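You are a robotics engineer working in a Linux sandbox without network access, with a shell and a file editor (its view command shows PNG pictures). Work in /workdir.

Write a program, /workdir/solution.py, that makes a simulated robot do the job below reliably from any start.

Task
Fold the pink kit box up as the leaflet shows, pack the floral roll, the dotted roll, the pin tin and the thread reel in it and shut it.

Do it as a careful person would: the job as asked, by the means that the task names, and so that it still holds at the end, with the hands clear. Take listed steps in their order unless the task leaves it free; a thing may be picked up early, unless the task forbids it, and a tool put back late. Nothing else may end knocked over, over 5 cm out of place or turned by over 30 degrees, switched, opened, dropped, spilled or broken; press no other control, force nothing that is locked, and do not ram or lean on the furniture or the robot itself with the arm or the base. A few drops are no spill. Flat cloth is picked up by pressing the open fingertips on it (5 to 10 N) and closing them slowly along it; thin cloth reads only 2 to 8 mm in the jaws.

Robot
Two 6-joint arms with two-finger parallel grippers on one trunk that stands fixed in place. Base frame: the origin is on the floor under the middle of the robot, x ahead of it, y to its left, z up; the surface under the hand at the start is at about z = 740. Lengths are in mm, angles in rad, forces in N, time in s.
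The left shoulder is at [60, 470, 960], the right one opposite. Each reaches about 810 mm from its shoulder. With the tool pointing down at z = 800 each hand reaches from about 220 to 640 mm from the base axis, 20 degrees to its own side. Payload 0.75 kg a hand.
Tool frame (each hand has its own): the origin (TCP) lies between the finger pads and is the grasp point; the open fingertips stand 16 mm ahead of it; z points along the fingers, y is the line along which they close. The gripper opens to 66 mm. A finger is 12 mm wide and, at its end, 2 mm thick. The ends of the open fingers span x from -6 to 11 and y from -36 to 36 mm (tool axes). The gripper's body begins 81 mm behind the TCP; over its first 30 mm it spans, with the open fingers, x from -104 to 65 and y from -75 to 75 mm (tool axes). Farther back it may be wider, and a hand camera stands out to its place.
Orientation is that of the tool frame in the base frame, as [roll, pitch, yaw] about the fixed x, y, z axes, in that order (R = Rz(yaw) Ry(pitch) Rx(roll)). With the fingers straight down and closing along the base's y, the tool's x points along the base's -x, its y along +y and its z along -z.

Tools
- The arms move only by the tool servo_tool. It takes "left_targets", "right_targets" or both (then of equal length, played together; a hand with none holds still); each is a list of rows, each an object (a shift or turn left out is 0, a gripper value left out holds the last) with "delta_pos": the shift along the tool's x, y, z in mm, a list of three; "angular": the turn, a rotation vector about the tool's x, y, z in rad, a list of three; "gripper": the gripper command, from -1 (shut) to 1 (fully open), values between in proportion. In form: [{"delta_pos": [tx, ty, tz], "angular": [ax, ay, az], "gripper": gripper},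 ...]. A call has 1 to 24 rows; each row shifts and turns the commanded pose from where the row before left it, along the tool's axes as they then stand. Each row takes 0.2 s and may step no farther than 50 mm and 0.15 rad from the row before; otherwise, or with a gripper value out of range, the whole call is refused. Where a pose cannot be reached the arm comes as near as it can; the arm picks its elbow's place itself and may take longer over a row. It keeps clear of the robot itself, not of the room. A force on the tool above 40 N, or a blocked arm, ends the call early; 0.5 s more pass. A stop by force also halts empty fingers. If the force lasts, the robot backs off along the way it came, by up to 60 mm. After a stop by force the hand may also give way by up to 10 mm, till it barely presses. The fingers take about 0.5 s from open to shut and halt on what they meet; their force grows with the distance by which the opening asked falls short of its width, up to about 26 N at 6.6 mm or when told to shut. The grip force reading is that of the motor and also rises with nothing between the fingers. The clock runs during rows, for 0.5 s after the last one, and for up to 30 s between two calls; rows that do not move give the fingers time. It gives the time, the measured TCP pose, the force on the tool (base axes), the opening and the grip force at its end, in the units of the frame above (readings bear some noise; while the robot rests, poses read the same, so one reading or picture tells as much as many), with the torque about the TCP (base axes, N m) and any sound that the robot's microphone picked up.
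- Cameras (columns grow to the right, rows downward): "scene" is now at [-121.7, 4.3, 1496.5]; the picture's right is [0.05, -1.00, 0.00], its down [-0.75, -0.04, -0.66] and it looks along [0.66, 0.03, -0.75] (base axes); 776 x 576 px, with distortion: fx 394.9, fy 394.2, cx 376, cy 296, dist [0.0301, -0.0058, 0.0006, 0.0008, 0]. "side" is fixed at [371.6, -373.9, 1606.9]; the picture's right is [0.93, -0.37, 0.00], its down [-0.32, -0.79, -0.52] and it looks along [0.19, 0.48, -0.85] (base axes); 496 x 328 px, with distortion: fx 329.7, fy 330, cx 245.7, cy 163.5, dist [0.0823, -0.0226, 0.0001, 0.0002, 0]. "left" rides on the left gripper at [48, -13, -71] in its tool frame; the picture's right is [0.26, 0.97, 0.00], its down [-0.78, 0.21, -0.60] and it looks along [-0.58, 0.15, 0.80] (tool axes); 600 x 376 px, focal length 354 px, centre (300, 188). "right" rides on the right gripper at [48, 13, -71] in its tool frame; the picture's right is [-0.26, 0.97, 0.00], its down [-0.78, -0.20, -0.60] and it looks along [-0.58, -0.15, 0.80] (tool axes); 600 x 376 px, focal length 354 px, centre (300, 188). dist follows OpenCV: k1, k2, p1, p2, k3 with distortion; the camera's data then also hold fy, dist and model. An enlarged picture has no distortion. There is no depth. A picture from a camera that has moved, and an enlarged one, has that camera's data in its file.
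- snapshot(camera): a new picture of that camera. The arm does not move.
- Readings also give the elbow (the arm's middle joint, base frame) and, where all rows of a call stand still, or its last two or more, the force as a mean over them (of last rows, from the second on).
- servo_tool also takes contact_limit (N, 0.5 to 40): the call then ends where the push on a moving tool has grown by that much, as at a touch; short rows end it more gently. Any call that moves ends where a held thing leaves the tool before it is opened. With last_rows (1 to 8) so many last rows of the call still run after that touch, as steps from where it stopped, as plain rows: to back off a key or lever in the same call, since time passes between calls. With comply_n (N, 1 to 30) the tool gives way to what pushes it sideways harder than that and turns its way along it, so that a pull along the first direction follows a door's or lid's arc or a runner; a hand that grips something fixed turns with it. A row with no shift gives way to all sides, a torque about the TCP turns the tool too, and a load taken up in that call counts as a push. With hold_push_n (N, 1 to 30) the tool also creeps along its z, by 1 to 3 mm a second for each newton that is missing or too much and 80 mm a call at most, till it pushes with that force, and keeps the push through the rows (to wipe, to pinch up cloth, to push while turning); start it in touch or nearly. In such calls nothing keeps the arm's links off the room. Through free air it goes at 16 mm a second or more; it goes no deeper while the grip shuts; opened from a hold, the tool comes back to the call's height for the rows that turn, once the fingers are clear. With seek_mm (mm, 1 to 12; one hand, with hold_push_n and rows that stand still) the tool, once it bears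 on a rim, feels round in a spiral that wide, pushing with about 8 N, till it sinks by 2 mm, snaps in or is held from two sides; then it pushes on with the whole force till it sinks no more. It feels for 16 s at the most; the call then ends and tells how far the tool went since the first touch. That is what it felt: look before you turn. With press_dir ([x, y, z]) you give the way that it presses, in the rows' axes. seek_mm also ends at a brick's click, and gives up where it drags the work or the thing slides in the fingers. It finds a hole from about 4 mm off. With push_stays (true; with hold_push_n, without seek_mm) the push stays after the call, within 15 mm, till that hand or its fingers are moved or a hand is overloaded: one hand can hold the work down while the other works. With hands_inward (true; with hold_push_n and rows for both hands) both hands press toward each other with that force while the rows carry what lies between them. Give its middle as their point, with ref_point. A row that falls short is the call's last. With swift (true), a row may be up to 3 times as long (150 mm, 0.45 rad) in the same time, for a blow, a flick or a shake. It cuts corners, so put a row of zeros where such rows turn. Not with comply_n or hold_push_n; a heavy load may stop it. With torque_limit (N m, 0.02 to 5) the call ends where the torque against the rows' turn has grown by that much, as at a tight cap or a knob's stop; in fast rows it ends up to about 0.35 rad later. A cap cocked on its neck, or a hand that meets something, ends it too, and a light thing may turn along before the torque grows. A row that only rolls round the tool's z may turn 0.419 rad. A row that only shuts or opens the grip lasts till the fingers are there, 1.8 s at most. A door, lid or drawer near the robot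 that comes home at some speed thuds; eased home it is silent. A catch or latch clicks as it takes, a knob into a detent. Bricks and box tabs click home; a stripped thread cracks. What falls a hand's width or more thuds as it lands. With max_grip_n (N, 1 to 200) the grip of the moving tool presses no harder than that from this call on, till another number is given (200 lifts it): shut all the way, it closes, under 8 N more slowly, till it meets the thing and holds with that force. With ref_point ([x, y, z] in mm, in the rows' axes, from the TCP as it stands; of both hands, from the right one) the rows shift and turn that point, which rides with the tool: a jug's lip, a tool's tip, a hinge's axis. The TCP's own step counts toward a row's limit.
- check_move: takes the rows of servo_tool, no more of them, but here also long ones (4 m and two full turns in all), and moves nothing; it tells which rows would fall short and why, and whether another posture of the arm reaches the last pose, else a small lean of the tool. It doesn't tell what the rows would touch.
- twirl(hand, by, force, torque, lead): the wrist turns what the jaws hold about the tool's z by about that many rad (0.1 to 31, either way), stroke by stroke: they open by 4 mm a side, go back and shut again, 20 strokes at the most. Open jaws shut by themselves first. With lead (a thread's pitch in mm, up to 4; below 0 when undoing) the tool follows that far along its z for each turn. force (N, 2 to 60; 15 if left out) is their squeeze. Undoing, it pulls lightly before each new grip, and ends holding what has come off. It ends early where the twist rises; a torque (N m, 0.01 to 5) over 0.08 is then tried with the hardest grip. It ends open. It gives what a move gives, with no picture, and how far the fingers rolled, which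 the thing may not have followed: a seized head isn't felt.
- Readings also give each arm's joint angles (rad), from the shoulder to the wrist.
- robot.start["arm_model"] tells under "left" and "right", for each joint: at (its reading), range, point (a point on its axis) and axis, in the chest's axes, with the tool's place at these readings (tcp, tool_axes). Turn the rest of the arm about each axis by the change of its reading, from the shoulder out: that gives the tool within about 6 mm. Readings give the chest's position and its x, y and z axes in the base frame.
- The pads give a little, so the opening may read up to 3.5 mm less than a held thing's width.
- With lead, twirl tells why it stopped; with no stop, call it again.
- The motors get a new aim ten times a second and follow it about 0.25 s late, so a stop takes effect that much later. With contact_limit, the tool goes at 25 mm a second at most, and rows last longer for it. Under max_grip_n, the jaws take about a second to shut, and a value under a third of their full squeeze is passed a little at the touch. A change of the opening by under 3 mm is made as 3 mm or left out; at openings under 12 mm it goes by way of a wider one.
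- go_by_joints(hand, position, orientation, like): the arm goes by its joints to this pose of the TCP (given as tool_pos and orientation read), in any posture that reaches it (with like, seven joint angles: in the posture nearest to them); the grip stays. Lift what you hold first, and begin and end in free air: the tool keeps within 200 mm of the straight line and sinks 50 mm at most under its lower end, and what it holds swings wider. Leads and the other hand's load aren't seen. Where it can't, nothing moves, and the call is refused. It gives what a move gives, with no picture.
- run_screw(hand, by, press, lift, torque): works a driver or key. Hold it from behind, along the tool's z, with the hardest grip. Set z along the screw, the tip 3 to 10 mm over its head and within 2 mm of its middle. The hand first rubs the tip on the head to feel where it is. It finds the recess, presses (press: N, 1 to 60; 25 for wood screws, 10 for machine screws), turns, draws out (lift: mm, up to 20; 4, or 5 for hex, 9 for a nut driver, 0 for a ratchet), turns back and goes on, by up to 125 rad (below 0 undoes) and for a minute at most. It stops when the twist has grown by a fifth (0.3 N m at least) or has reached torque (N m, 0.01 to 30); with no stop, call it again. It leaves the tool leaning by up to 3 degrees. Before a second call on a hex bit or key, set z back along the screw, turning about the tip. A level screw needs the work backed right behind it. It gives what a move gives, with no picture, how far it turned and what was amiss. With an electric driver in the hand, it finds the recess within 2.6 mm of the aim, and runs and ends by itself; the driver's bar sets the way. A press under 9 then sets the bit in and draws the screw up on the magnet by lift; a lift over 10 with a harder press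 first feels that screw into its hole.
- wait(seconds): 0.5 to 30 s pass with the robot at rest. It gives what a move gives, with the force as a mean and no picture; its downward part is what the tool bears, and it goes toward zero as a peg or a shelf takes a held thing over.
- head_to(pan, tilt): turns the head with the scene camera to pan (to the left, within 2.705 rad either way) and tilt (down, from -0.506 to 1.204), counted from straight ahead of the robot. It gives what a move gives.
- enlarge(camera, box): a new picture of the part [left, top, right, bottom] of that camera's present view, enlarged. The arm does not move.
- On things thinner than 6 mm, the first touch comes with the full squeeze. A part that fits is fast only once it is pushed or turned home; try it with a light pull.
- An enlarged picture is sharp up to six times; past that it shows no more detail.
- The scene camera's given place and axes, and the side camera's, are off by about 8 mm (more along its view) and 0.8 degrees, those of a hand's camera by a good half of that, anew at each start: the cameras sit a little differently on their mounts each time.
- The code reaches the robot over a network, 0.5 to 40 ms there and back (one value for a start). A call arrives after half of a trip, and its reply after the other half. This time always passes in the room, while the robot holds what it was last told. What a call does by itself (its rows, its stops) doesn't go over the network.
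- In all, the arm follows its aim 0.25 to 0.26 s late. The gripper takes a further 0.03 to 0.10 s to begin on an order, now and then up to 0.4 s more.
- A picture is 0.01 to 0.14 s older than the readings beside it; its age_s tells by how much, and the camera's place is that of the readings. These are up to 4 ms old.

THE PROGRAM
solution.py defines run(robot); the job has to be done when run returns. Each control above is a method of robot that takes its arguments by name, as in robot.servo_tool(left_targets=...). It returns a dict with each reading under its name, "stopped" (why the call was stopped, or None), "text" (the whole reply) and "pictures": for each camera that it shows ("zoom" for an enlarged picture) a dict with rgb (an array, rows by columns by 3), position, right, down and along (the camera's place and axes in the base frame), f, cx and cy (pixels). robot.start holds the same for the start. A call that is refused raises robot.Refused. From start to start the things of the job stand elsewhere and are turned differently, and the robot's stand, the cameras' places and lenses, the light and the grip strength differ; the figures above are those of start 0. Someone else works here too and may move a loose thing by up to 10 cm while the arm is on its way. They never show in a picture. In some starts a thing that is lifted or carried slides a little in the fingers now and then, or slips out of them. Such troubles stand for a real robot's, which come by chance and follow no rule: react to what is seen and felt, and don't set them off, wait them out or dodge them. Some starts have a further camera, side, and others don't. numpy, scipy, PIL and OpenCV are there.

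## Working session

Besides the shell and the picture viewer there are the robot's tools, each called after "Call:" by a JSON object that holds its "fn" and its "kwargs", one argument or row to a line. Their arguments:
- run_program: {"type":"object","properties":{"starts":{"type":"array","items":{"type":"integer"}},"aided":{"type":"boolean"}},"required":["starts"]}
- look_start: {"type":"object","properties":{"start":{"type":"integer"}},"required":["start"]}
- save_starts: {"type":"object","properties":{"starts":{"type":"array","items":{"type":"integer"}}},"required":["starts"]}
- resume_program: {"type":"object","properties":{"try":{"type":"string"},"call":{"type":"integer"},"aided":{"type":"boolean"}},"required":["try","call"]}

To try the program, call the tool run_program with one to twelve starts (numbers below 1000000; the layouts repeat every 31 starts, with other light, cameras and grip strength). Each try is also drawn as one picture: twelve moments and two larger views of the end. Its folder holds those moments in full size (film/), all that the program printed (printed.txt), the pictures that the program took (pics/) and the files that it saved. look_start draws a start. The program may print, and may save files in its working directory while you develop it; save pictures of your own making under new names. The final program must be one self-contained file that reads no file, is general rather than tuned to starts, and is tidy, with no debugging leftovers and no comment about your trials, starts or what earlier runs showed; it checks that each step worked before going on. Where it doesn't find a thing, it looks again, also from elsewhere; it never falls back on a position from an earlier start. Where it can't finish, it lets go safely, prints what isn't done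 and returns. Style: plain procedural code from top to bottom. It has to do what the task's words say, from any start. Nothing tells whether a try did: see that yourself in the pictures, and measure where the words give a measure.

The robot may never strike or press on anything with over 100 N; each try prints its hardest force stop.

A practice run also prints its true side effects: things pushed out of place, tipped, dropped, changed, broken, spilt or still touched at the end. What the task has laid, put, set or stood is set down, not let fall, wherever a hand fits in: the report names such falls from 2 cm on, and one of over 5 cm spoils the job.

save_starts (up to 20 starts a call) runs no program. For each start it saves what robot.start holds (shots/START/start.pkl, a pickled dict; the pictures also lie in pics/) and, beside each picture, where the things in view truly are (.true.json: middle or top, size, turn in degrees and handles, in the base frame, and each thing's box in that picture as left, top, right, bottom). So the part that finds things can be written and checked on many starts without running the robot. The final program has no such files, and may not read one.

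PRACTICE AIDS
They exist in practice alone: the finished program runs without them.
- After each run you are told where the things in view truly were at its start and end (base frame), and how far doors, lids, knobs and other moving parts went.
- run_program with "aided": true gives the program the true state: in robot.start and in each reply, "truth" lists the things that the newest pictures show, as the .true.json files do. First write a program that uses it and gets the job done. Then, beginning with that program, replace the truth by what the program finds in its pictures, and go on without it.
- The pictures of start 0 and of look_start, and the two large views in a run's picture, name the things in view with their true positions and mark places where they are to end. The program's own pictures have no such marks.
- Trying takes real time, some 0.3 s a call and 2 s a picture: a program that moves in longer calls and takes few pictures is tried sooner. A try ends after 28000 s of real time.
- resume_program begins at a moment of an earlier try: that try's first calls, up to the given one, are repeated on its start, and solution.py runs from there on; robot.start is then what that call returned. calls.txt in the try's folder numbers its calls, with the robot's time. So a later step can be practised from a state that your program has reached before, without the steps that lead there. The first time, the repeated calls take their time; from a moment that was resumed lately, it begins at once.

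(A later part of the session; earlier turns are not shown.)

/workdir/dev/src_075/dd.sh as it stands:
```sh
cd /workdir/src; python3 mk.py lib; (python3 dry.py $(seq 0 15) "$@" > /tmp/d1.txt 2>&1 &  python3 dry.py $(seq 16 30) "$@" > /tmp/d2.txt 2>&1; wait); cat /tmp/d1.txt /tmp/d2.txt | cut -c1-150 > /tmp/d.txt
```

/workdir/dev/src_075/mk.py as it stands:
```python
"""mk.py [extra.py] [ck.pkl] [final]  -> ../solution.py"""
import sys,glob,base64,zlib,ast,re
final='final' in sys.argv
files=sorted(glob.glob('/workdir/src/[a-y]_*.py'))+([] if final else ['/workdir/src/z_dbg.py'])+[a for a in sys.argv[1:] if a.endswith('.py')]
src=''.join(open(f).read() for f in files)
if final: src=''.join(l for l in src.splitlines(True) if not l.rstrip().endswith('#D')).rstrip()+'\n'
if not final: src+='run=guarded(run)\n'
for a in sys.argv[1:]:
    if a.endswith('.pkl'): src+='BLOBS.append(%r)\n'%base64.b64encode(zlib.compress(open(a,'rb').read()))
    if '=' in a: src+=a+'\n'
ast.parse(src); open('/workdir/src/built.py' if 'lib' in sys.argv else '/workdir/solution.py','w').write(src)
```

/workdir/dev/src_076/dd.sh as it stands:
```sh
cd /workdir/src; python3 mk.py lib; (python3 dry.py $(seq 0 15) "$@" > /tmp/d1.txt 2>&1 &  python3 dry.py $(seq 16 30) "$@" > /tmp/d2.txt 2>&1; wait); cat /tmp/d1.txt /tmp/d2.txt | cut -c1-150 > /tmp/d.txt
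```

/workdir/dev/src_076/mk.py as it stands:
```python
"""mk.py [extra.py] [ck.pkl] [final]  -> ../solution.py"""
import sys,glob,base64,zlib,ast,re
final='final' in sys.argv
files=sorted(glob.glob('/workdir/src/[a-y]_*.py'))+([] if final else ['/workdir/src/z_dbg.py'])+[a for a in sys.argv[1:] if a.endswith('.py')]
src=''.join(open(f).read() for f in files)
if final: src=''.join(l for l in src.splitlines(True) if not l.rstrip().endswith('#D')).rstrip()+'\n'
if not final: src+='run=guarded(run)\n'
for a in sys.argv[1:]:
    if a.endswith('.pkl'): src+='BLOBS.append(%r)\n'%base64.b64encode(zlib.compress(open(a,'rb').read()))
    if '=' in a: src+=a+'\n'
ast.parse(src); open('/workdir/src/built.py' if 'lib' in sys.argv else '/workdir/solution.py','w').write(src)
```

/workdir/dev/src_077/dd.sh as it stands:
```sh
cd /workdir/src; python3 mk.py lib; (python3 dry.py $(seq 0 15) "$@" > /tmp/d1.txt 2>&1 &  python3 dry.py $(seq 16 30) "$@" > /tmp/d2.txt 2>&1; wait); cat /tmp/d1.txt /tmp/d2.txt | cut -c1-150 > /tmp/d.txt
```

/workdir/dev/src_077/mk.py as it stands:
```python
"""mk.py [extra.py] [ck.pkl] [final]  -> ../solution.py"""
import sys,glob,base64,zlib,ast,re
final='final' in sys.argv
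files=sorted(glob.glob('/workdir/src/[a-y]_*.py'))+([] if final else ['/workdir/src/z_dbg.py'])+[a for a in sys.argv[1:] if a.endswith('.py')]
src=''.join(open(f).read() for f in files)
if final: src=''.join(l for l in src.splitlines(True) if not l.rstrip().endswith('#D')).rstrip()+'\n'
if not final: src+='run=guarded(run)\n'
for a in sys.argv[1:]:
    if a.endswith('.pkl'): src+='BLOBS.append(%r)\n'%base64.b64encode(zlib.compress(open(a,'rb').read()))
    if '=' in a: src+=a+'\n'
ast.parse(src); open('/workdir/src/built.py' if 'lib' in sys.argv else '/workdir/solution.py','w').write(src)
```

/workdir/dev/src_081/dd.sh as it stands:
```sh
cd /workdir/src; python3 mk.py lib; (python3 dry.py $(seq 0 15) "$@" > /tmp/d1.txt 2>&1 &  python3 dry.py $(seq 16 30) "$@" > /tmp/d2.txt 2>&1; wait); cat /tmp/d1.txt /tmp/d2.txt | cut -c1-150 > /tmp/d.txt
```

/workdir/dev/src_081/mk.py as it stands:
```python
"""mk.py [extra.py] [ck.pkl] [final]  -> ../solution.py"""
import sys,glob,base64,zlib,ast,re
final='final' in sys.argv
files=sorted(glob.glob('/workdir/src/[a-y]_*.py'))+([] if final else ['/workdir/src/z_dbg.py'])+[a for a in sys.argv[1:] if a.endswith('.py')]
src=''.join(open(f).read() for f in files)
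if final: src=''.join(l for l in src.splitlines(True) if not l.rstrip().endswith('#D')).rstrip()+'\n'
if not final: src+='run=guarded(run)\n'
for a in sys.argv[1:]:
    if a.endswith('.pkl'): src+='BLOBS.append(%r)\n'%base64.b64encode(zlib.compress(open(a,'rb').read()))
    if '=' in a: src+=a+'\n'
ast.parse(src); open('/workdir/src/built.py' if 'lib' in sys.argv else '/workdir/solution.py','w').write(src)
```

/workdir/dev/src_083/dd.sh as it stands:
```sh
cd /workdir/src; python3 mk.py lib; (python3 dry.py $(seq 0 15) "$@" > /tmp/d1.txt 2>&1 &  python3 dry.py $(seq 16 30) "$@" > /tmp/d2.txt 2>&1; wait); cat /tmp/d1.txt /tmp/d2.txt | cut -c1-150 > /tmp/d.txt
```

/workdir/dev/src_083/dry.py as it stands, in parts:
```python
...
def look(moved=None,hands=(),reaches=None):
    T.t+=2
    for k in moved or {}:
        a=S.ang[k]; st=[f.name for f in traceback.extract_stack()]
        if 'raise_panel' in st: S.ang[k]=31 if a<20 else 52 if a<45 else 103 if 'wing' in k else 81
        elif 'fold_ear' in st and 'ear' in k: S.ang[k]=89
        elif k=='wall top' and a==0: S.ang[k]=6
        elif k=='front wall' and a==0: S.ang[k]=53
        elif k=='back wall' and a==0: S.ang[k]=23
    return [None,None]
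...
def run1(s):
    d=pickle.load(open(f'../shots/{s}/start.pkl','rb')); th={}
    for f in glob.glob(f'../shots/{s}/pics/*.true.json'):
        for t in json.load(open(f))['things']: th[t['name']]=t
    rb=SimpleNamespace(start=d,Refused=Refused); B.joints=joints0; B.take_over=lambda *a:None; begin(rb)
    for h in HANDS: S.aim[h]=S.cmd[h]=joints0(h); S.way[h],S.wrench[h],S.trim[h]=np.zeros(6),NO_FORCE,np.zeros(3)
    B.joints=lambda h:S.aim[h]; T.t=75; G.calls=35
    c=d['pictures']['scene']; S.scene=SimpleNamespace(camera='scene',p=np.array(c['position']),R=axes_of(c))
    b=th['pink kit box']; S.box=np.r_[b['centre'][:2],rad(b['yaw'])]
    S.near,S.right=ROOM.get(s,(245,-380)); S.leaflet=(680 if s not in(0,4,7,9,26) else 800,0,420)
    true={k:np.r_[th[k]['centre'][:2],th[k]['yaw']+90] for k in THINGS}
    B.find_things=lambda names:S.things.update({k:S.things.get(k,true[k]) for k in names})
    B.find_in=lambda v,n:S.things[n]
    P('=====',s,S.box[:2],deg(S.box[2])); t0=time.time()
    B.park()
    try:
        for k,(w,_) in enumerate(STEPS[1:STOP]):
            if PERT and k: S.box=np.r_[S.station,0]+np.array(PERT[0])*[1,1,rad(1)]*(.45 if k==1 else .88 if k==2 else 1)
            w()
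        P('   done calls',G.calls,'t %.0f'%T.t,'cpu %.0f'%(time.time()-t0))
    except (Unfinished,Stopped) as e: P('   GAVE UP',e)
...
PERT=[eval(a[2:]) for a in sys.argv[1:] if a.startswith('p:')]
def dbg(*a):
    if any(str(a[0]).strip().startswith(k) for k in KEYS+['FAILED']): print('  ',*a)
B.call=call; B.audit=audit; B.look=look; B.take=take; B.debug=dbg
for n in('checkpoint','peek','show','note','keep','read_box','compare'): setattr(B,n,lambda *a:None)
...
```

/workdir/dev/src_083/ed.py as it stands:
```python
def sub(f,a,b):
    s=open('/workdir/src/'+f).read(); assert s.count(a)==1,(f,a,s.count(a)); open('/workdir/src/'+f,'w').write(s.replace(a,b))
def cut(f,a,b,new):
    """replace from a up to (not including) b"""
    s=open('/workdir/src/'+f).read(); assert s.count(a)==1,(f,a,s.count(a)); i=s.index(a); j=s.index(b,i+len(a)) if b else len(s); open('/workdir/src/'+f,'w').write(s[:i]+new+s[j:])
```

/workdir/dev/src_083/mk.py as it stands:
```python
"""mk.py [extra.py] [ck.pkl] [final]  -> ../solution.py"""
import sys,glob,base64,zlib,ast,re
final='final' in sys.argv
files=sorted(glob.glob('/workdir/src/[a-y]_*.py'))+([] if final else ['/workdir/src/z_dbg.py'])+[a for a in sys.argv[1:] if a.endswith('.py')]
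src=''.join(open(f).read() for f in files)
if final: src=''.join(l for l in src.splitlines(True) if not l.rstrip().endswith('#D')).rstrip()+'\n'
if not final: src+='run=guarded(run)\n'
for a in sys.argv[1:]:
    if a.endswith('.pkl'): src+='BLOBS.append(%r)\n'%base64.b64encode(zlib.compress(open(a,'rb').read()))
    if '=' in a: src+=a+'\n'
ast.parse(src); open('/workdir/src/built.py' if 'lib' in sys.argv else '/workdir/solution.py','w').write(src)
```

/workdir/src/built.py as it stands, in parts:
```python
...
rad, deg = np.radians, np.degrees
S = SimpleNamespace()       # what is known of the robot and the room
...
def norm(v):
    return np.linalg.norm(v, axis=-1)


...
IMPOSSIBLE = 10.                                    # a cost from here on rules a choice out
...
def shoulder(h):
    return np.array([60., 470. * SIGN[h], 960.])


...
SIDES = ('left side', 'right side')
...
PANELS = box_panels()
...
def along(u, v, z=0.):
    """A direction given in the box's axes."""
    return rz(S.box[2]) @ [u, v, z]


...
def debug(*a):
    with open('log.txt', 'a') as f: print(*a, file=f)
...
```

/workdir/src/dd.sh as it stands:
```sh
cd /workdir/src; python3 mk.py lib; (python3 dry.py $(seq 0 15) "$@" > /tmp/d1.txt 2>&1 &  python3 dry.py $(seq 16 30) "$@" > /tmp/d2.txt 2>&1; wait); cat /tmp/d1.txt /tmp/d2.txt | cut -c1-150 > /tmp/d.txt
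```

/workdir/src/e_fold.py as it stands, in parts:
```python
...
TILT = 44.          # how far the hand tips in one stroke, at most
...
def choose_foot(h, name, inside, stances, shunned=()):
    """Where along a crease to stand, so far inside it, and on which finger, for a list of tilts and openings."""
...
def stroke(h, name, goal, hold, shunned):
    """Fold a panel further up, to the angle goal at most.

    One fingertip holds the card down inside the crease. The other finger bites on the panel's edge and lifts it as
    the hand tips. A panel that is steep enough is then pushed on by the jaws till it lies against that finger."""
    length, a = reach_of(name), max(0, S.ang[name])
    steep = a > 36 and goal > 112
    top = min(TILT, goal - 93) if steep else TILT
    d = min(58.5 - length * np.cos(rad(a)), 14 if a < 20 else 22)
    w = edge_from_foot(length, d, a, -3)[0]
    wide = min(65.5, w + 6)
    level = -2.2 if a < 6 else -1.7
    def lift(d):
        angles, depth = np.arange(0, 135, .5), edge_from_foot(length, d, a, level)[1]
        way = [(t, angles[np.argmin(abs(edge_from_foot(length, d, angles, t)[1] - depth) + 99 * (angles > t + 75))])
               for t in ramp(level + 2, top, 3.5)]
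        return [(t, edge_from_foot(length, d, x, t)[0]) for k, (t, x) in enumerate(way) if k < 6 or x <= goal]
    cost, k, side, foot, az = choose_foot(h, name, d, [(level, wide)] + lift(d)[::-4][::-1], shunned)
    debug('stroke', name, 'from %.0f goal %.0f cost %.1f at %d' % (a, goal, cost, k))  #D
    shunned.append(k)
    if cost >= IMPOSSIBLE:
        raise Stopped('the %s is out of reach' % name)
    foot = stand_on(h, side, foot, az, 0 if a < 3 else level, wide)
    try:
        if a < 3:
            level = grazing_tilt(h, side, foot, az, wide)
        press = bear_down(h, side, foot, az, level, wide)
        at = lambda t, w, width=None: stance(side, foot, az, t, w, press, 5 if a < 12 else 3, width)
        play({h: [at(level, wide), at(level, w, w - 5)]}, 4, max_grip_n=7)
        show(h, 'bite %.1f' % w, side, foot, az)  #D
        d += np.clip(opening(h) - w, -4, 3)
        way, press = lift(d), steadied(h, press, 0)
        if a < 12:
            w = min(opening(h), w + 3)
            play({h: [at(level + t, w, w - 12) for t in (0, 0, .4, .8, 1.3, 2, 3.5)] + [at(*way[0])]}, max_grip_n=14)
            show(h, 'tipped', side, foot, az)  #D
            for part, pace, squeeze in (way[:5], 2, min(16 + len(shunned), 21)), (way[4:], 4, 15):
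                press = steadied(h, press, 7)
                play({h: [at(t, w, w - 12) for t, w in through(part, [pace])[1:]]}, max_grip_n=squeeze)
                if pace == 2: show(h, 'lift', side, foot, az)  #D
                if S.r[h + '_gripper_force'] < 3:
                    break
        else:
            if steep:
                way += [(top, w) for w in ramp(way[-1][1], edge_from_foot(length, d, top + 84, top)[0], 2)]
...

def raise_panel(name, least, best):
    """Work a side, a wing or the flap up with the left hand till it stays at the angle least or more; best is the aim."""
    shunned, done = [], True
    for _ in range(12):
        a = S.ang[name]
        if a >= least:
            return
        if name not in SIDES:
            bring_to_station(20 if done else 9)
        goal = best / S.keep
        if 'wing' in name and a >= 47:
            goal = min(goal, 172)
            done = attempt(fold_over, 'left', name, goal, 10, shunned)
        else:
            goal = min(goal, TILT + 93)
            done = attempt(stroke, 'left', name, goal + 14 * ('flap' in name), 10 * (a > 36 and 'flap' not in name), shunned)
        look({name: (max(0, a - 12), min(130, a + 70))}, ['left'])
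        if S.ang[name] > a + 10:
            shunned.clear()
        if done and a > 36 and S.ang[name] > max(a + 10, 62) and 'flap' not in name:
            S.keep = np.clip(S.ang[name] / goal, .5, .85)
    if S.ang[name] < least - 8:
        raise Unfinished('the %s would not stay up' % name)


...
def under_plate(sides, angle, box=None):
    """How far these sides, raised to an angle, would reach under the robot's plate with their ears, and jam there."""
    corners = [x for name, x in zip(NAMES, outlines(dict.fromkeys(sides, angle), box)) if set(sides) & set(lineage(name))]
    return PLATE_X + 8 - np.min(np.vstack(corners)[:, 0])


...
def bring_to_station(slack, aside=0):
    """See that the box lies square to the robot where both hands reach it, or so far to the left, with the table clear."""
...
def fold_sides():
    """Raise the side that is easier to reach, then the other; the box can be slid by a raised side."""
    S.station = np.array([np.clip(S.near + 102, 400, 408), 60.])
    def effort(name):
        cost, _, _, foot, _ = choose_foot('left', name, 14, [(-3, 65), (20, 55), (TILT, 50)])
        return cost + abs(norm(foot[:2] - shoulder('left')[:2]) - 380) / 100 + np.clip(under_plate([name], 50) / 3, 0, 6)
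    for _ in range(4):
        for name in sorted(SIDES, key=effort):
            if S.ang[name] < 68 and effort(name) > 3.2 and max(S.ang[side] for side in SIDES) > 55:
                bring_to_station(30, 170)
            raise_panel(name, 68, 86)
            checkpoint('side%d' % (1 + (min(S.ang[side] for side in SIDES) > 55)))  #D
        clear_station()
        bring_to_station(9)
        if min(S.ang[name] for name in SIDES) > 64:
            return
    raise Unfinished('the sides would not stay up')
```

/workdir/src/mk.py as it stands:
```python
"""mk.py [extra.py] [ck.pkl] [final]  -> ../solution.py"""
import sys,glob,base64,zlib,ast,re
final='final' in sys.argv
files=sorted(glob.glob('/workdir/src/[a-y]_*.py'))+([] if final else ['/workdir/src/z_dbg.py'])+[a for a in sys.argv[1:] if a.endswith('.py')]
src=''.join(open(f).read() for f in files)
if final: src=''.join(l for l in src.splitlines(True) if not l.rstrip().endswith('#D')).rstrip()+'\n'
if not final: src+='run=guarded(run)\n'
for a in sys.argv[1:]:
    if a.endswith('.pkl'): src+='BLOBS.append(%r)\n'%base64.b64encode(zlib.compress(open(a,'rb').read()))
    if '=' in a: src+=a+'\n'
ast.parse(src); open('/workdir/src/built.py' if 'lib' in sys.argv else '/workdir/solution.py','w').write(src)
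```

```bash
cd /workdir/src; cat f_two.py
```

```text
# ---------------------------------------------------------------- the ears

def clamp_side(h, name, v, leans, force=18., flips=(1, -1)):
    """Hold a raised side by its faces and press it on the table."""
    S.ang[name] = max(S.ang[name], min(S.ang[name] + 12, 84))
    def cost(lean, flip):
        poses = [side_grip(name, v, r, lean, flip) for r in (20, 62)]
        lowest = np.min((poses[0][0] + HULL @ poses[0][1].T)[:, 2]) - TABLE
        return strain(h, poses) + leans.index(lean) / 2 + max(0, 55 - lowest) / 8
    lean, flip = min(((lean, flip) for lean in leans for flip in flips), key=lambda x: cost(*x))
    debug('clamp', name, 'cost %.1f' % cost(lean, flip), lean, flip)  #D
    p, R = side_grip(name, v, 20, lean, flip)[:2]
    grip_card(h, side_grip(name, v, 62, lean, flip), (p, R))
    play({h: [touch(p + R @ TIP, R, -f * UP) for f in np.linspace(0, force, 4)]}, 1)
    return lambda angle: side_grip(name, v, 20, lean, flip, angle)[:2]


def ear_path(name, R, angles):
    """The shut fingers lead an ear round its crease."""
    _, (u, v), (_, out), _ = PANELS[name]
    finger = np.array([[x * (5 + .34 * s), y * (2.55 + .42 * s), -s] for x in (1, -1) for y in (1, -1) for s in (0, 20)]) @ R.T
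    path = []
    for a in angles:
        F, t = placed(name, {name: a})
        path.append(touch(t + F @ [np.sign(u) * 126.5, v + out * 33, -CARD / 2 - np.max(finger @ F[:, 2])], R, 2 * F[:, 2]))
    return path


def sweep_ear(h, name, goal):
    """Lead an ear round to the angle goal, let the crease set, and come away."""
    start, az = S.ang[name] - 28, azimuth(spot(*PANELS[name][1]) - shoulder(h))
    def cost(R):
        path = ear_path(name, R, np.linspace(start, goal, 6))
        return strain(h, path + [raised(path[3], 70)]) + 3 * (1 + R[2, 2]) + max(0, 60 - gap(h, path)) / 10
    R = min((down(az + yaw, lean, az + sway) for yaw in (0, 30, -30, 60, -60, 90, -90)
             for lean, sway in ((0, 0), (10, 0), (20, 0), (30, 0), (20, 30 * -SIGN[h]), (30, 30 * -SIGN[h]))), key=cost)
    debug('ear', name, 'goal %.0f cost %.1f lean %.0f' % (goal, cost(R), deg(np.arccos(-R[2, 2]))))  #D
    travel(h, ear_path(name, R, [start])[0], width=0, still=1)
    trim(h)
    play({h: ear_path(name, R, ramp(start, goal, 9))}, 1)
    call('wait', seconds=10)
    peek(name)  #D
    path = ear_path(name, R, ramp(goal, goal * S.keep - 14, 10))
    above = raised(path[-1], 60)
    play({h: path + line(path[-1], above, 20) + line(above, (above[0] + along(0, 50 * SIGN[h], 25), R))})


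def fold_ear(name, least, best):
    """One hand holds the side, the other turns its ear in."""
    h, side = 'left' if 'back' in name else 'right', PANELS[name][0]
    clamp_side(other(h), side, *((-55, (24, 42, 48)) if h == 'left' else (15, (-25, -32))))
    goal = best / S.keep - (4 if h == 'left' else 10)
    for _ in range(3):
        if S.ang[name] < least:
            sweep_ear(h, name, min(goal, 160))
            S.ang[name] = best
            look({name: (0, 125)}, HANDS)
            goal += np.clip(best - S.ang[name], 0, 10) * (S.ang[name] > 55)
    lift_off(other(h), 70, 36)


def fold_ears():
    calibrate('right', 4)
    for name, best in (('left back ear', 89), ('right back ear', 91), ('right front ear', 89), ('left front ear', 89)):
        for _ in range(4):
            if S.ang[name] < 78 and not attempt(fold_ear, name, 78, best):
                park()
                side = PANELS[name][0]
                look({name: (0, 125), side: (20, 104)})
                if S.ang[side] < 60 and all(S.ang[ear] < 20 for ear in NAMES if PANELS[ear][0] == side):
                    fold_sides()
                bring_to_station(7)
        if S.ang[name] < 70:
            raise Unfinished('the %s would not stay in' % name)
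        if name.endswith('right back ear'):
            park('right')


# ---------------------------------------------------------------- the front

FRONT = ('front wall', 'wall top', 'inner wall')


def straddle(v, z, lean, w, finger, force=(0, 0), width=None, u=-22):
    """The right hand with its jaws along v, w apart. One finger (+1 inner, -1 outer) has its tip at v, z."""
    yaw = deg(S.box[2])
    R = rotv(along(rad(lean), 0)) @ down(yaw, np.interp(lean, [6, 28], [30, 0]), yaw)
    return touch(spot(u, v, z), R, along(0, *force), width, TIP + [0, finger * w / 2, 0])


def hold_base():
    """The left hand presses the box's floor on the table."""
    az = deg(S.box[2]) - 100
    R, at = down(az + 45, 40, az), spot(0, 48, CARD + 3.2)
    travel('left', touch(at + 8 * UP, R), 120, 0, 1)
    trim('left')
    play({'left': [touch(at + 3 * UP, R)] + [touch(at, R, -f * UP) for f in np.linspace(0, 21, 5)]}, 1)


def scoop_front():
    """The right hand's outer finger goes under the front's lifted edge and scoops it up till the front wall stands."""
    hold_base()
    way = [(-184, 2.5, 38, 0), (-165, 2.5, 38, 1), (-157, 18, 38, 1), (-142, 36, 36, 1),
           (-118, 44, 32, 3), (-95, 44, 29, 5), (-81, 41, 28, 5)]
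    travel('right', straddle(-184, 11, 38, 65, -1), width=66, still=1)
    trim('right')
    play({'right': [straddle(v, z, lean, 65, -1, (f, 0)) for v, z, lean, f in through(way, [6, 5, 5])]}, 1)
    call('wait', seconds=6)
    peek('front wall')  #D
    back = [(-80, 41, 28), (-120, 50, 30), (-175, 72, 35), (-195, 80, 35)]
    play({'right': [straddle(v, z, lean, 65, -1) for v, z, lean in through(back, [9, 9, 5])]})
    lift_off('left', 100)


def roll_step(wall, roll, lean, radius, squeeze):
    """The inner fingertip on the inner wall, which is rolled over by an angle; the outer finger backs the front wall."""
    top = min(66, roll / 2)
    angles = dict(zip(FRONT, (wall, top, roll - top)))
    F, t = placed('inner wall', angles, np.zeros(3))
    tip, normal = (t + F @ [0, -128.4 - radius, -CARD / 2])[1:], F[1:, 2]
    F, t = placed('front wall', angles, np.zeros(3))
    corner, face = (t + F @ [0, -123, -CARD / 2])[1:], F[1:, 2]
    out, up = -heading(lean)[:2], heading(lean + 90)[:2]
    tip = tip + out * 2.5 * (normal @ out < 0)
    w = min(56, max((corner - tip) @ face / (out @ face), (corner - tip) @ (out - .11 * up))) if roll > 50 else 56
    force = normal * np.interp(roll, [15, 30, 120], [50, 150, 250]) / radius
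    return straddle(tip[0], tip[1] - TABLE, lean, w, 1, (max(force[0], 0), force[1]), w - squeeze, np.interp(roll, [20, 120], [-22, -38]))


def pinch(lean, w=10, width=None, force=(2, 0)):
    """The right hand's jaws low down round the double wall, well to the left, to leave room for the other hand."""
    return straddle(-78.5, 15, lean, w, -1, force, width, -38)


def roll_in():
    """The left hand holds a side upright, as a stop for the front wall. The right rolls the inner wall over and pinches it in."""
    h, wall, roll = 'right', S.ang['front wall'], S.ang['wall top'] + S.ang['inner wall']
    grip = clamp_side('left', 'right side', 20, (-28,), 21, (1,))
    play({'left': [touch(p + R @ TIP, R, along(-3, 0, -21)) for p, R in map(grip, ramp(S.ang['right side'], 94, 4))]}, 1)
    way = [(89, 60, 35, 35, 0), (89, 90, 35, 36, 0), (89, 120, 25, 36, 2), (89, 150, 5, 35, 3)]
    if roll < 60:
        way = [(wall - 12, roll, 35, 30, 0), (89, max(20, roll), 35, 32, 0)] + way
        first = roll_step(*way[0])
        path = line((first[0] + along(0, -22, 0), first[1]), first, 8)
    else:
        way = [(89, min(roll, 115), 32, 36, 0)] + way[2:]
        path = [straddle(v, 26, 42, 65, -1, (6 * (v > -100), 0), 65) for v in ramp(-150, -79, 6)]
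        path += line(path[-1], roll_step(*way[0]), 4, path[-1][2])
    travel(h, path[0], width=path[0][3] or 56, still=1)
    trim(h)
    play({h: path + [roll_step(*x) for x in through(way, [5, 8, 5, 5])]}, 1, max_grip_n=200)
    note(h, 'rolled')  #D
    play({h: [pinch(lean, 26) for lean in (0, -5)]}, 1)
    play({h: [pinch(lean, w, w - 8) for lean, w in ((-3, 22), (0, 18), (2, 15), (2, 8))]}, 2)
    for _ in range(4):
        note(h, 'pinched')  #D
        if opening(h) < 11:
            return
        play({h: [pinch(lean, opening(h)) for lean in (-3, -7, -2, 3, 7)]}, 2)
    raise Stopped('the inner wall sticks')


def on_wall_top(v, z, force=0):
    """The left hand's shut fingers over the wall top, beside the right hand."""
    yaw = deg(S.box[2])
    return touch(spot(80, v, z), down(yaw + 55, 23, yaw - 90), along(0, -force / 8, -force), 0)


def press_wall_top(v):
    """The left hand presses on the wall top, while the right one rocks its pinch and eases it, by turns."""
    play({'left': line(aimed('left'), on_wall_top(v, 70), 25)}, 1)
    S.ang.update(zip(FRONT, (90, 66, 114)))
    read_box([scene_view(np.vstack(outlines())), hand_view('left')], {}, (20, 10, 6, 3))
    compare({})  #D
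    play({'left': [on_wall_top(v, z) for z in (63, 58)]}, 1)
    trim('left')
    play({'left': [on_wall_top(v, 53)] + [on_wall_top(v, 49, force) for force in (3, 10, 18, 25)]}, 1)
    note('left', 'pressed')  #D
    rock = lambda lean, width=0: pinch(lean, 10, width, (1, -3))
    for _ in range(5):
        if S.clicks or pose('left')[0][2] < aimed('left')[0][2] - 7:
            break
        play({'right': [rock(lean) for lean in (1, 1, -2, -5)]}, 1, max_grip_n=200)
        note('right', 'rocked')  #D
        play({'right': [rock(lean) for lean in (-5, -5, -5, -5, -2, 1)]}, max_grip_n=5)
        note('right', 'eased')  #D
    play({'right': [rock(-2, 13 if S.clicks else 0)]}, 2, max_grip_n=200)
    play({'left': [on_wall_top(v, 49, 27 if S.clicks else 22)]}, 3)
    note('left', 'done')  #D
    play({'left': [on_wall_top(v, 49, force) for force in (16, 6, 0)] + [on_wall_top(v, 58)]})


def lock_front():
    """Roll the inner wall in and press it down till its tabs click into their slots."""
    S.clicks = 0
    roll_in()
    play({'right': [pinch(0, force=(0, -1))]}, 1)
    lift_off('left', 45, 36)
    S.trim['left'] = np.zeros(3)
    for v in (-71, -73, -69, -71):
        try:
            press_wall_top(v)
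        except Stopped:
            jaws('right', 0, 3, max_grip_n=200)
            go('left', raised(aimed('left'), 30))
        if S.clicks:
            break
    go('left', (aimed('left')[0] + along(0, 20, 30), aimed('left')[1]))
    go('left', (aimed('left')[0] + along(-20, 150, 30), aimed('left')[1]))
    play({'right': [pinch(0, 10, 40, (0, 0))]}, 2, max_grip_n=200)
    go('right', raised(aimed('right'), 90), 22)


def fold_front():
    """Lift the front's edge, scoop the front wall up, and roll the inner wall in till its tabs click."""
    bring_to_station(15)
    shunned, presses, S.bent = [], 0, set(SIDES + FRONT)
    for tries in range(16):
        wall, top, inner = (S.ang[name] for name in FRONT)
        if wall > 80 and (S.clicks or presses > 3 and top + inner > 150):
            S.ang.update({**dict(zip(FRONT, (89.5, 85, 94))), 'left front ear': 90, 'right front ear': 90})
            S.bent.clear()
            return
        bring_to_station(25 - tries)
        if wall > 30:
            checkpoint('raised%d' % tries)  #D
            presses += attempt(lock_front)
            S.ang.update(zip(FRONT, (89, 85, 94) if S.clicks else (52, 38, 70)))
            park()
            if S.clicks:
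                look({'front wall': (30, 100)})
            if not S.clicks or S.ang['front wall'] <= 80:
                look(dict(zip(FRONT, [(30, 100), (0, 100), (0, 115)])))
        elif 51 * np.sin(rad(wall + top)) + 45 * np.sin(rad(wall)) + 44 * np.sin(rad(inner)) > 3.5:
            attempt(scoop_front)
            look(dict(zip(FRONT, [(0, 90), (0, 40), (0, 30)])), ['right'])
        else:
            park('left')
            S.ang.update(dict.fromkeys(FRONT, 0.))
            attempt(stroke, 'right', 'wall top', 32, 8, shunned)
            look({'wall top': (0, 24)}, ['right'])
    raise Unfinished('the front wall would not lock')


def fold_wings():
    """The wings must stand in past upright. The flap stays half open, so that it will press on the front wall."""
    for name in ('left lid wing', 'right lid wing'):
        raise_panel(name, 92, 100)
    raise_panel('lid flap', 44, 54)
    park()
```

```bash
cd /workdir/src; cat > /tmp/e.py <<'EOF'
from ed import *
sub('e_fold.py', "(way[4:], 4, 15)", "(way[4:], 4, 13)")
sub('e_fold.py', "    top = min(TILT, goal - 93) if steep else TILT\n", "")
sub('e_fold.py', """    cost, k, side, foot, az = choose_foot(h, name, d, [(level, wide)] + lift(d)[::-4][::-1], shunned)
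    debug('stroke', name, 'from %.0f goal %.0f cost %.1f at %d' % (a, goal, cost, k))  #D
""", """    for top in np.linspace(1, .5, 9) * (min(TILT, goal - 93) if steep else TILT):
        cost, k, side, foot, az = choose_foot(h, name, d, [(level, wide)] + lift(d)[::-4][::-1] + [(top, 18)] * int(steep), shunned)
        if cost < IMPOSSIBLE:
            break
    debug('stroke', name, 'from %.0f goal %.0f cost %.1f at %d top %.0f' % (a, goal, cost, k, top))  #D
""")
cut('e_fold.py', "def raise_panel(", "        goal = best / S.keep\n", '''def effort(name):
    """How hard it is to raise a side where the box lies."""
    cost, _, _, foot, _ = choose_foot('left', name, 22 if S.ang[name] > 20 else 14, [(-3, 65), (20, 55), (TILT, 50)])
    return cost + abs(norm(foot[:2] - shoulder('left')[:2]) - 380) / 100 + np.clip(under_plate([name], 50) / 3, 0, 6)


def raise_panel(name, least, best):
    """Work a side, a wing or the flap up with the left hand till it stays at the angle least or more; best is the aim."""
    shunned, done = [], True
    for _ in range(12):
        if S.ang[name] >= least:
            return
        if name not in SIDES:
            bring_to_station(20 if done else 9)
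        elif max(S.ang[side] for side in SIDES) > 55 and effort(name) > (IMPOSSIBLE if S.ang[name] > 55 and not shunned else 3.2):
            bring_to_station(30, 170)
        a = S.ang[name]
''')
cut('e_fold.py', "    def effort(name):\n        cost", "    for _ in range(4):\n        for name in sorted(SIDES", "")
sub('e_fold.py', """            if S.ang[name] < 68 and effort(name) > 3.2 and max(S.ang[side] for side in SIDES) > 55:
                bring_to_station(30, 170)
""", "")
sub('dry.py', "S.box=np.r_[b['centre'][:2],rad(b['yaw'])]", "S.box=np.r_[b['centre'][:2],rad(b['yaw'])]+np.array((MOVE+[(0,0,0)])[0])*[1,1,rad(1)]")
sub('dry.py', "def dbg(", "MOVE=[eval(a[2:]) for a in sys.argv[1:] if a.startswith('m:')]\nDRIFT=float(([a[2:] for a in sys.argv[1:] if a.startswith('d:')]+[0])[0])\ndef dbg(")
sub('dry.py', "        if 'raise_panel' in st: S.ang[k]=31 if a<20 else 52 if a<45 else 103 if 'wing' in k else 81\n", """        if st[-2]=='raise_panel':
            if not T.top: continue
            S.box[:2]-=DRIFT*along(*PANELS[k][2])[:2]
            S.ang[k]=(8 if DRIFT and a<3 else 31) if a<20 else 52 if a<45 else 103 if 'wing' in k else 81-(44-T.top)*1.1
            T.top=0
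""")
sub('dry.py', "def dbg(*a):\n", "def dbg(*a):\n    if a[0] in ('stroke','fold over'): T.top=(float(a[2].split()[-1]) if a[0]=='stroke' else 44)*(float(a[2].split()[5])<10)\n")
EOF
PYTHONPATH=. python3 /tmp/e.py; sed -n '/^def raise_panel/,/^# ---/p' e_fold.py; python3 mk.py lib; python3 dry.py 0 7 d:7 v:stroke,slide s:2;  python3 dry.py 0 7 d:7 m:30,0,0 v:stroke,slide s:2
```

```text
def raise_panel(name, least, best):
    """Work a side, a wing or the flap up with the left hand till it stays at the angle least or more; best is the aim."""
    shunned, done = [], True
    for _ in range(12):
        if S.ang[name] >= least:
            return
        if name not in SIDES:
            bring_to_station(20 if done else 9)
        elif max(S.ang[side] for side in SIDES) > 55 and effort(name) > (IMPOSSIBLE if S.ang[name] > 55 and not shunned else 3.2):
            bring_to_station(30, 170)
        a = S.ang[name]
        goal = best / S.keep
        if 'wing' in name and a >= 47:
            goal = min(goal, 172)
            done = attempt(fold_over, 'left', name, goal, 10, shunned)
        else:
            goal = min(goal, TILT + 93)
            done = attempt(stroke, 'left', name, goal + 14 * ('flap' in name), 10 * (a > 36 and 'flap' not in name), shunned)
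        look({name: (max(0, a - 12), min(130, a + 70))}, ['left'])
        if S.ang[name] > a + 10:
            shunned.clear()
        if done and a > 36 and S.ang[name] > max(a + 10, 62) and 'flap' not in name:
            S.keep = np.clip(S.ang[name] / goal, .5, .85)
    if S.ang[name] < least - 8:
        raise Unfinished('the %s would not stay up' % name)


# ---------------------------------------------------------------- sliding the box
===== 0 [550. 267.] 4.0
   stroke left side from 0 goal 137 cost 1.7 at 2 top 44
   stroke left side from 8 goal 137 cost 2.3 at 1 top 44
   stroke left side from 31 goal 137 cost 3.1 at 2 top 44
   stroke left side from 52 goal 137 cost 3.1 at 2 top 38
   slide cost 1.7 ('left side', 0, 0, 1) 10 [483.5 247.3   0. ] [408. 230.   0.]
   stroke right side from 0 goal 137 cost 1.1 at 0 top 44
   stroke right side from 8 goal 137 cost 1.3 at 1 top 44
   stroke right side from 31 goal 137 cost 1.1 at 0 top 44
   stroke right side from 52 goal 137 cost 1.1 at 0 top 44
   slide cost 3.6 ('right side', 45, -20, -1) 10 [395.6 135.6   0. ] [408.  60.   0.]
   done calls 168 t 398 cpu 3
===== 7 [537. 308.] -23.0
   stroke left side from 0 goal 137 cost 1.5 at 0 top 44
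   stroke left side from 8 goal 137 cost 1.8 at 1 top 44
   stroke left side from 31 goal 137 cost 2.7 at 0 top 44
   stroke left side from 52 goal 137 cost 2.8 at 0 top 38
   slide cost 2.5 ('left side', 0, 0, 1) 9 [485.4 263.5  -0.2] [408. 230.   0.]
   stroke right side from 0 goal 137 cost 1.1 at 0 top 44
   stroke right side from 8 goal 137 cost 1.3 at 1 top 44
   stroke right side from 31 goal 137 cost 1.1 at 0 top 44
   stroke right side from 52 goal 137 cost 1.1 at 0 top 44
   slide cost 3.6 ('right side', 45, -20, -1) 10 [395.6 135.6   0. ] [408.  60.   0.]
   done calls 186 t 442 cpu 5
===== 0 [580. 267.] 4.0
   stroke left side from 0 goal 137 cost 3.4 at 2 top 44
   stroke left side from 8 goal 137 cost 3.8 at 2 top 41
   stroke left side from 31 goal 137 cost 3.1 at 2 top 36
   stroke left side from 52 goal 137 cost 3.2 at 2 top 30
   slide cost 1.9 ('left side', 0, 0, 1) 11 [508.  249.5   0. ] [408. 230.   0.]
   stroke left side from 66 goal 137 cost 1.2 at 0 top 44
   stroke right side from 0 goal 137 cost 1.1 at 0 top 44
   stroke right side from 8 goal 137 cost 1.3 at 1 top 44
   stroke right side from 31 goal 137 cost 1.1 at 0 top 44
   stroke right side from 52 goal 137 cost 1.1 at 0 top 44
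   slide cost 1.3 ('left side', 0, 0, 1) 10 [398.7 135.6   0. ] [408.  60.   0.]
   done calls 179 t 430 cpu 3
===== 7 [567. 308.] -23.0
   stroke left side from 0 goal 137 cost 2.9 at 0 top 44
   stroke left side from 8 goal 137 cost 3.8 at -2 top 44
   !! left fold_sides/raise_panel/stroke strain 10.00 gap 459 lim 0.05 err 0 jump 0.12
   !! left raise_panel/stroke/step_off strain 10.00 gap 462 lim 0.05 err 0 jump 0.00
   stroke left side from 31 goal 137 cost 3.3 at 0 top 38
   stroke left side from 52 goal 137 cost 3.4 at 0 top 33
   slide cost 2.7 ('left side', 0, 0, 1) 11 [500.4 263.5  -0.2] [408. 230.   0.]
   stroke right side from 0 goal 137 cost 1.1 at 0 top 44
   stroke right side from 8 goal 137 cost 1.3 at 1 top 44
   stroke right side from 31 goal 137 cost 1.1 at 0 top 44
   stroke right side from 52 goal 137 cost 1.1 at 0 top 44
   slide cost 3.6 ('right side', 45, -20, -1) 10 [395.6 135.6   0. ] [408.  60.   0.]
   done calls 188 t 450 cpu 5
```

```bash
cd /workdir/src; sh dd.sh d:5; grep -c done /tmp/d.txt; grep -e '!!' -e GAVE /tmp/d.txt | sort | uniq -c | sort -rn | head; cd ..; ls runs/091_start218; awk '{print $1,$2,$4}' runs/091_start218/calls.txt | grep -n -e go_by -e wait | awk '{printf "%s:%s%s ", $1,$2, ($3=="wait"?"W":"")}' | sed 's/[0-9]*:\([0-9]*:\)/\1/g'
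```

```text
31
      1    !! right park strain 10.02 gap 99 lim 0.22 err 0 jump 0.44
      1    !! left raise_panel/stroke/grazing_tilt strain 10.02 gap 453 lim 0.61 err 0 jump 0.30
      1    !! left raise_panel/stroke/grazing_tilt strain 10.02 gap 343 lim 0.81 err 0 jump 0.22
calls.txt
film
film.png
pics
printed.txt
solution.py
1:0.8 2:1.5 92:177.5W 172:325.2 173:325.9 198:376.8W 237:464.2W 249:497.1W 262:535.9W 274:569.0W 290:605.5W 302:636.2W 346:713.5 347:714.3 372:765.0W 403:817.9 404:818.6 440:898.8W 452:930.5W 470:961.1 471:961.8 550:1101.1W 573:1153.4W 577:1166.4W 
```

```bash
cd /workdir/src; python3 mk.py RECORD=0; rm -rf ../dev/src_092; mkdir ../dev/src_092; cp [a-z]_*.py ../dev/src_092; df -h /workdir | tail -1
```

```text
/dev/vda        252G   28G   54G  35% /
```

Call:
{"fn": "run_program", "kwargs": {
  "starts": [217,224,218,226,227,228,229,230,231,232,233,234],
  "aided": true
}}

```text
start 217: the program ran to its end; ended at 1089 s after 580 calls; force stops 0; side effects: none; picture: runs/092_start217/film.png
truly, at the start (base frame, mm): pink kit box middle [550.0, 267.0, 741.0], turned 4.0 degrees; floral roll middle [587.0, -66.0, 754.0], turned -55.0 degrees; pink kit box inside top [550.0, 268.0, 743.0], turned 4.0 degrees; dotted roll middle [597.0, -192.0, 754.0], turned -45.0 degrees; pin tin middle [416.0, -183.0, 750.0], turned -107.0 degrees; thread reel middle [486.0, -79.0, 757.0], turned -180.0 degrees; pink kit box left front ear middle [434.0, 156.0, 741.0], turned to -0.0 degrees (shut 90.0, open 0.0); pink kit box left side middle [426.0, 258.0, 741.0], turned to 0.0 degrees (shut 90.0, open 0.0); pink kit box front wall middle [557.0, 168.0, 741.0], turned to -0.0 degrees (shut 90.0, open 0.0); pink kit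 box left back ear middle [419.0, 356.0, 741.0], turned to 0.0 degrees (shut 90.0, open 0.0); pink kit box wall top middle [559.0, 142.0, 741.0], turned to -0.0 degrees (shut 90.0, open 0.0); pink kit box inner wall middle [561.0, 116.0, 741.0], turned to 0.0 degrees (shut 90.0, open 0.0); pink kit box back wall middle [543.0, 366.0, 741.0], turned to -0.0 degrees (shut 90.0, open 0.0); pink kit box left lid wing middle [422.0, 454.0, 741.0], turned to 0.0 degrees (shut 90.0, open 0.0)
truly, at the end (base frame, mm): pink kit box middle [389.0, 54.0, 741.0], turned 0.0 degrees; floral roll middle [447.0, 64.0, 757.0], turned 0.0 degrees; pink kit box inside top [389.0, 56.0, 743.0], turned 0.0 degrees; dotted roll middle [331.0, 58.0, 757.0], turned 1.0 degrees; pin tin middle [388.0, 39.0, 753.0], turned 1.0 degrees; thread reel middle [393.0, 100.0, 760.0], turned -60.0 degrees; pink kit box left back ear middle [314.0, 128.0, 764.0], turned to 89.9 degrees (shut 90.0, open 0.0); pink kit box wall top middle [389.0, -19.0, 786.0], turned to 94.9 degrees (shut 90.0, open 0.0); pink kit box left front ear middle [316.0, -19.0, 764.0], turned to 89.6 degrees (shut 90.0, open 0.0); pink kit box back wall middle [390.0, 132.0, 764.0], turned to 87.4 degrees (shut 90.0, open 0.0); pink kit box front wall middle [389.0, -22.0, 764.0], turned to 89.4 degrees (shut 90.0, open 0.0); pink kit box inner wall middle [389.0, -15.0, 764.0], turned to 84.2 degrees (shut 90.0, open 0.0); pink kit box lid flap middle [389.0, -11.0, 765.0], turned to 85.5 degrees (shut 90.0, open 0.0); pink kit box right front ear middle [461.0, -19.0, 763.0], turned to 89.6 degrees (shut 90.0, open 0.0); pink kit box right back ear middle [465.0, 127.0, 763.0], turned to 89.4 degrees (shut 90.0, open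 0.0); pink kit box lid middle [389.0, 61.0, 785.0], turned to 94.1 degrees (shut 90.0, open 0.0)
truly, parts that move: pink kit box left front ear turns from 90 (shut) to 0 (open) degrees: -0 at the start, -7.3 to 148.4 on the way, 89.6 at the end; pink kit box left side turns from 90 (shut) to 0 (open) degrees: 0 at the start, 0 to 137.9 on the way, 89.8 at the end; pink kit box front wall turns from 90 (shut) to 0 (open) degrees: -0 at the start, -0.1 to 91.1 on the way, 89.4 at the end; pink kit box left back ear turns from 90 (shut) to 0 (open) degrees: 0 at the start, -7.3 to 160.1 on the way, 89.9 at the end; pink kit box wall top turns from 90 (shut) to 0 (open) degrees: -0 at the start, -0 to 94.9 on the way, 94.9 at the end; pink kit box inner wall turns from 90 (shut) to 0 (open) degrees: 0 at the start, 0 to 111.8 on the way, 84.2 at the end; pink kit box back wall turns from 90 (shut) to 0 (open) degrees: -0 at the start, -0.7 to 90.6 on the way, 87.4 at the end; pink kit box left lid wing turns from 90 (shut) to 0 (open) degrees: 0 at the start, 0 to 167.4 on the way, 99.5 at the end
The box is folded, packed and shut.

start 224: the program ran to its end; ended at 1160 s after 605 calls; force stops 0; side effects: none; picture: runs/092_start224/film.png
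truly, at the start (base frame, mm): pink kit box middle [537.0, 308.0, 741.0], turned -23.0 degrees; floral roll middle [563.0, 17.0, 754.0], turned 86.0 degrees; pink kit box inside top [538.0, 310.0, 743.0], turned -23.0 degrees; dotted roll middle [606.0, -72.0, 754.0], turned -69.0 degrees; pin tin middle [454.0, -50.0, 750.0], turned -114.0 degrees; thread reel middle [446.0, 27.0, 757.0], turned -173.0 degrees; pink kit box left front ear middle [383.0, 264.0, 741.0], turned to -0.0 degrees (shut 90.0, open 0.0); pink kit box inner wall middle [478.0, 170.0, 741.0], turned to 0.0 degrees (shut 90.0, open 0.0); pink kit box wall top middle [488.0, 193.0, 741.0], turned to -0.0 degrees (shut 90.0, open 0.0); pink kit box front wall middle [498.0, 217.0, 741.0], turned to -0.0 degrees (shut 90.0, open 0.0); pink kit box left side middle [423.0, 358.0, 741.0], turned to 0.0 degrees (shut 90.0, open 0.0); pink kit box left back ear middle [463.0, 448.0, 741.0], turned to 0.0 degrees (shut 90.0, open 0.0); pink kit box right front ear middle [611.0, 166.0, 741.0], turned to -0.0 degrees (shut 90.0, open 0.0); pink kit box back wall middle [577.0, 399.0, 741.0], turned to -0.0 degrees (shut 90.0, open 0.0); pink kit box right side middle [651.0, 259.0, 741.0], turned to 0.0 degrees (shut 90.0, open 0.0); pink kit box left lid wing middle [510.0, 534.0, 741.0], turned to 0.0 degrees (shut 90.0, open 0.0)
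truly, at the end (base frame, mm): pink kit box middle [405.0, 46.0, 741.0], turned 0.0 degrees; floral roll middle [463.0, 54.0, 757.0], turned 0.0 degrees; dotted roll middle [346.0, 52.0, 757.0], turned 0.0 degrees; pin tin middle [402.0, 32.0, 753.0], turned 0.0 degrees; pink kit box left front ear middle [332.0, -27.0, 764.0], turned to 89.6 degrees (shut 90.0, open 0.0); pink kit box wall top middle [405.0, -27.0, 786.0], turned to 94.9 degrees (shut 90.0, open 0.0); pink kit box front wall middle [405.0, -31.0, 764.0], turned to 89.4 degrees (shut 90.0, open 0.0); pink kit box left back ear middle [330.0, 120.0, 764.0], turned to 89.4 degrees (shut 90.0, open 0.0); pink kit box inner wall middle [405.0, -24.0, 764.0], turned to 84.2 degrees (shut 90.0, open 0.0); pink kit box lid flap middle [405.0, -19.0, 762.0], turned to 84.4 degrees (shut 90.0, open 0.0); pink kit box back wall middle [406.0, 124.0, 764.0], turned to 87.4 degrees (shut 90.0, open 0.0); pink kit box right front ear middle [478.0, -28.0, 764.0], turned to 89.6 degrees (shut 90.0, open 0.0); pink kit box right back ear middle [482.0, 119.0, 764.0], turned to 89.4 degrees (shut 90.0, open 0.0); pink kit box left side middle [304.0, 47.0, 764.0], turned to 89.8 degrees (shut 90.0, open 0.0); pink kit box left lid wing middle [312.0, 52.0, 766.0], turned to 101.4 degrees (shut 90.0, open 0.0); pink kit box lid middle [405.0, 53.0, 783.0], turned to 95.2 degrees (shut 90.0, open 0.0)
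truly, parts that move: pink kit box left front ear turns from 90 (shut) to 0 (open) degrees: -0 at the start, -10.2 to 145.3 on the way, 89.6 at the end; pink kit box inner wall turns from 90 (shut) to 0 (open) degrees: 0 at the start, 0 to 112.1 on the way, 84.2 at the end; pink kit box wall top turns from 90 (shut) to 0 (open) degrees: -0 at the start, -0 to 95 on the way, 94.9 at the end; pink kit box front wall turns from 90 (shut) to 0 (open) degrees: -0 at the start, -0.1 to 90.8 on the way, 89.4 at the end; pink kit box left side turns from 90 (shut) to 0 (open) degrees: 0 at the start, 0 to 139.3 on the way, 89.8 at the end; pink kit box left back ear turns from 90 (shut) to 0 (open) degrees: 0 at the start, -10.1 to 152.1 on the way, 89.4 at the end; pink kit box right front ear turns from 90 (shut) to 0 (open) degrees: -0 at the start, -8 to 150 on the way, 89.6 at the end; pink kit box back wall turns from 90 (shut) to 0 (open) degrees: -0 at the start, -0.2 to 90.6 on the way, 87.4 at the end
The box is folded, packed and shut.

start 218: the program ran to its end; ended at 1140 s after 608 calls; force stops 0; side effects: none; picture: runs/092_start218/film.png
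truly, at the start (base frame, mm): pink kit box middle [367.0, 251.0, 741.0], turned -10.0 degrees; floral roll middle [446.0, -67.0, 754.0], turned -73.0 degrees; pink kit box inside top [367.0, 253.0, 743.0], turned -10.0 degrees; dotted roll middle [370.0, -201.0, 754.0], turned 104.0 degrees; pin tin middle [260.0, -169.0, 750.0], turned -126.0 degrees; thread reel middle [338.0, -105.0, 757.0], turned 168.0 degrees; pink kit box front wall middle [350.0, 153.0, 741.0], turned to -0.0 degrees (shut 90.0, open 0.0); pink kit box wall top middle [346.0, 128.0, 741.0], turned to -0.0 degrees (shut 90.0, open 0.0); pink kit box inner wall middle [341.0, 103.0, 741.0], turned to 0.0 degrees (shut 90.0, open 0.0); pink kit box right side middle [489.0, 230.0, 741.0], turned to 0.0 degrees (shut 90.0, open 0.0); pink kit box right front ear middle [472.0, 130.0, 741.0], turned to -0.0 degrees (shut 90.0, open 0.0); pink kit box left side middle [245.0, 272.0, 741.0], turned to 0.0 degrees (shut 90.0, open 0.0); pink kit box left front ear middle [227.0, 172.0, 741.0], turned to -0.0 degrees (shut 90.0, open 0.0); pink kit box back wall middle [384.0, 349.0, 741.0], turned to -0.0 degrees (shut 90.0, open 0.0); pink kit box right back ear middle [506.0, 327.0, 741.0], turned to 0.0 degrees (shut 90.0, open 0.0); pink kit box left back ear middle [262.0, 369.0, 741.0], turned to 0.0 degrees (shut 90.0, open 0.0)
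truly, at the end (base frame, mm): pink kit box middle [390.0, 47.0, 742.0], turned -3.0 degrees; floral roll middle [447.0, 49.0, 757.0], turned -3.0 degrees; pink kit box inside top [390.0, 48.0, 743.0], turned -3.0 degrees; dotted roll middle [330.0, 53.0, 757.0], turned 177.0 degrees; pin tin middle [388.0, 28.0, 753.0], turned -5.0 degrees; thread reel middle [393.0, 88.0, 760.0], turned -105.0 degrees; pink kit box wall top middle [386.0, -27.0, 786.0], turned to 94.9 degrees (shut 90.0, open 0.0); pink kit box left front ear middle [313.0, -22.0, 764.0], turned to 89.6 degrees (shut 90.0, open 0.0); pink kit box front wall middle [386.0, -30.0, 764.0], turned to 89.4 degrees (shut 90.0, open 0.0); pink kit box left back ear middle [318.0, 125.0, 764.0], turned to 89.5 degrees (shut 90.0, open 0.0); pink kit box inner wall middle [386.0, -23.0, 764.0], turned to 84.2 degrees (shut 90.0, open 0.0); pink kit box lid flap middle [386.0, -18.0, 762.0], turned to 84.4 degrees (shut 90.0, open 0.0); pink kit box back wall middle [395.0, 124.0, 764.0], turned to 87.4 degrees (shut 90.0, open 0.0); pink kit box right front ear middle [458.0, -31.0, 763.0], turned to 89.6 degrees (shut 90.0, open 0.0); pink kit box right back ear middle [470.0, 116.0, 763.0], turned to 89.8 degrees (shut 90.0, open 0.0); pink kit box left lid wing middle [297.0, 57.0, 766.0], turned to 102.5 degrees (shut 90.0, open 0.0)
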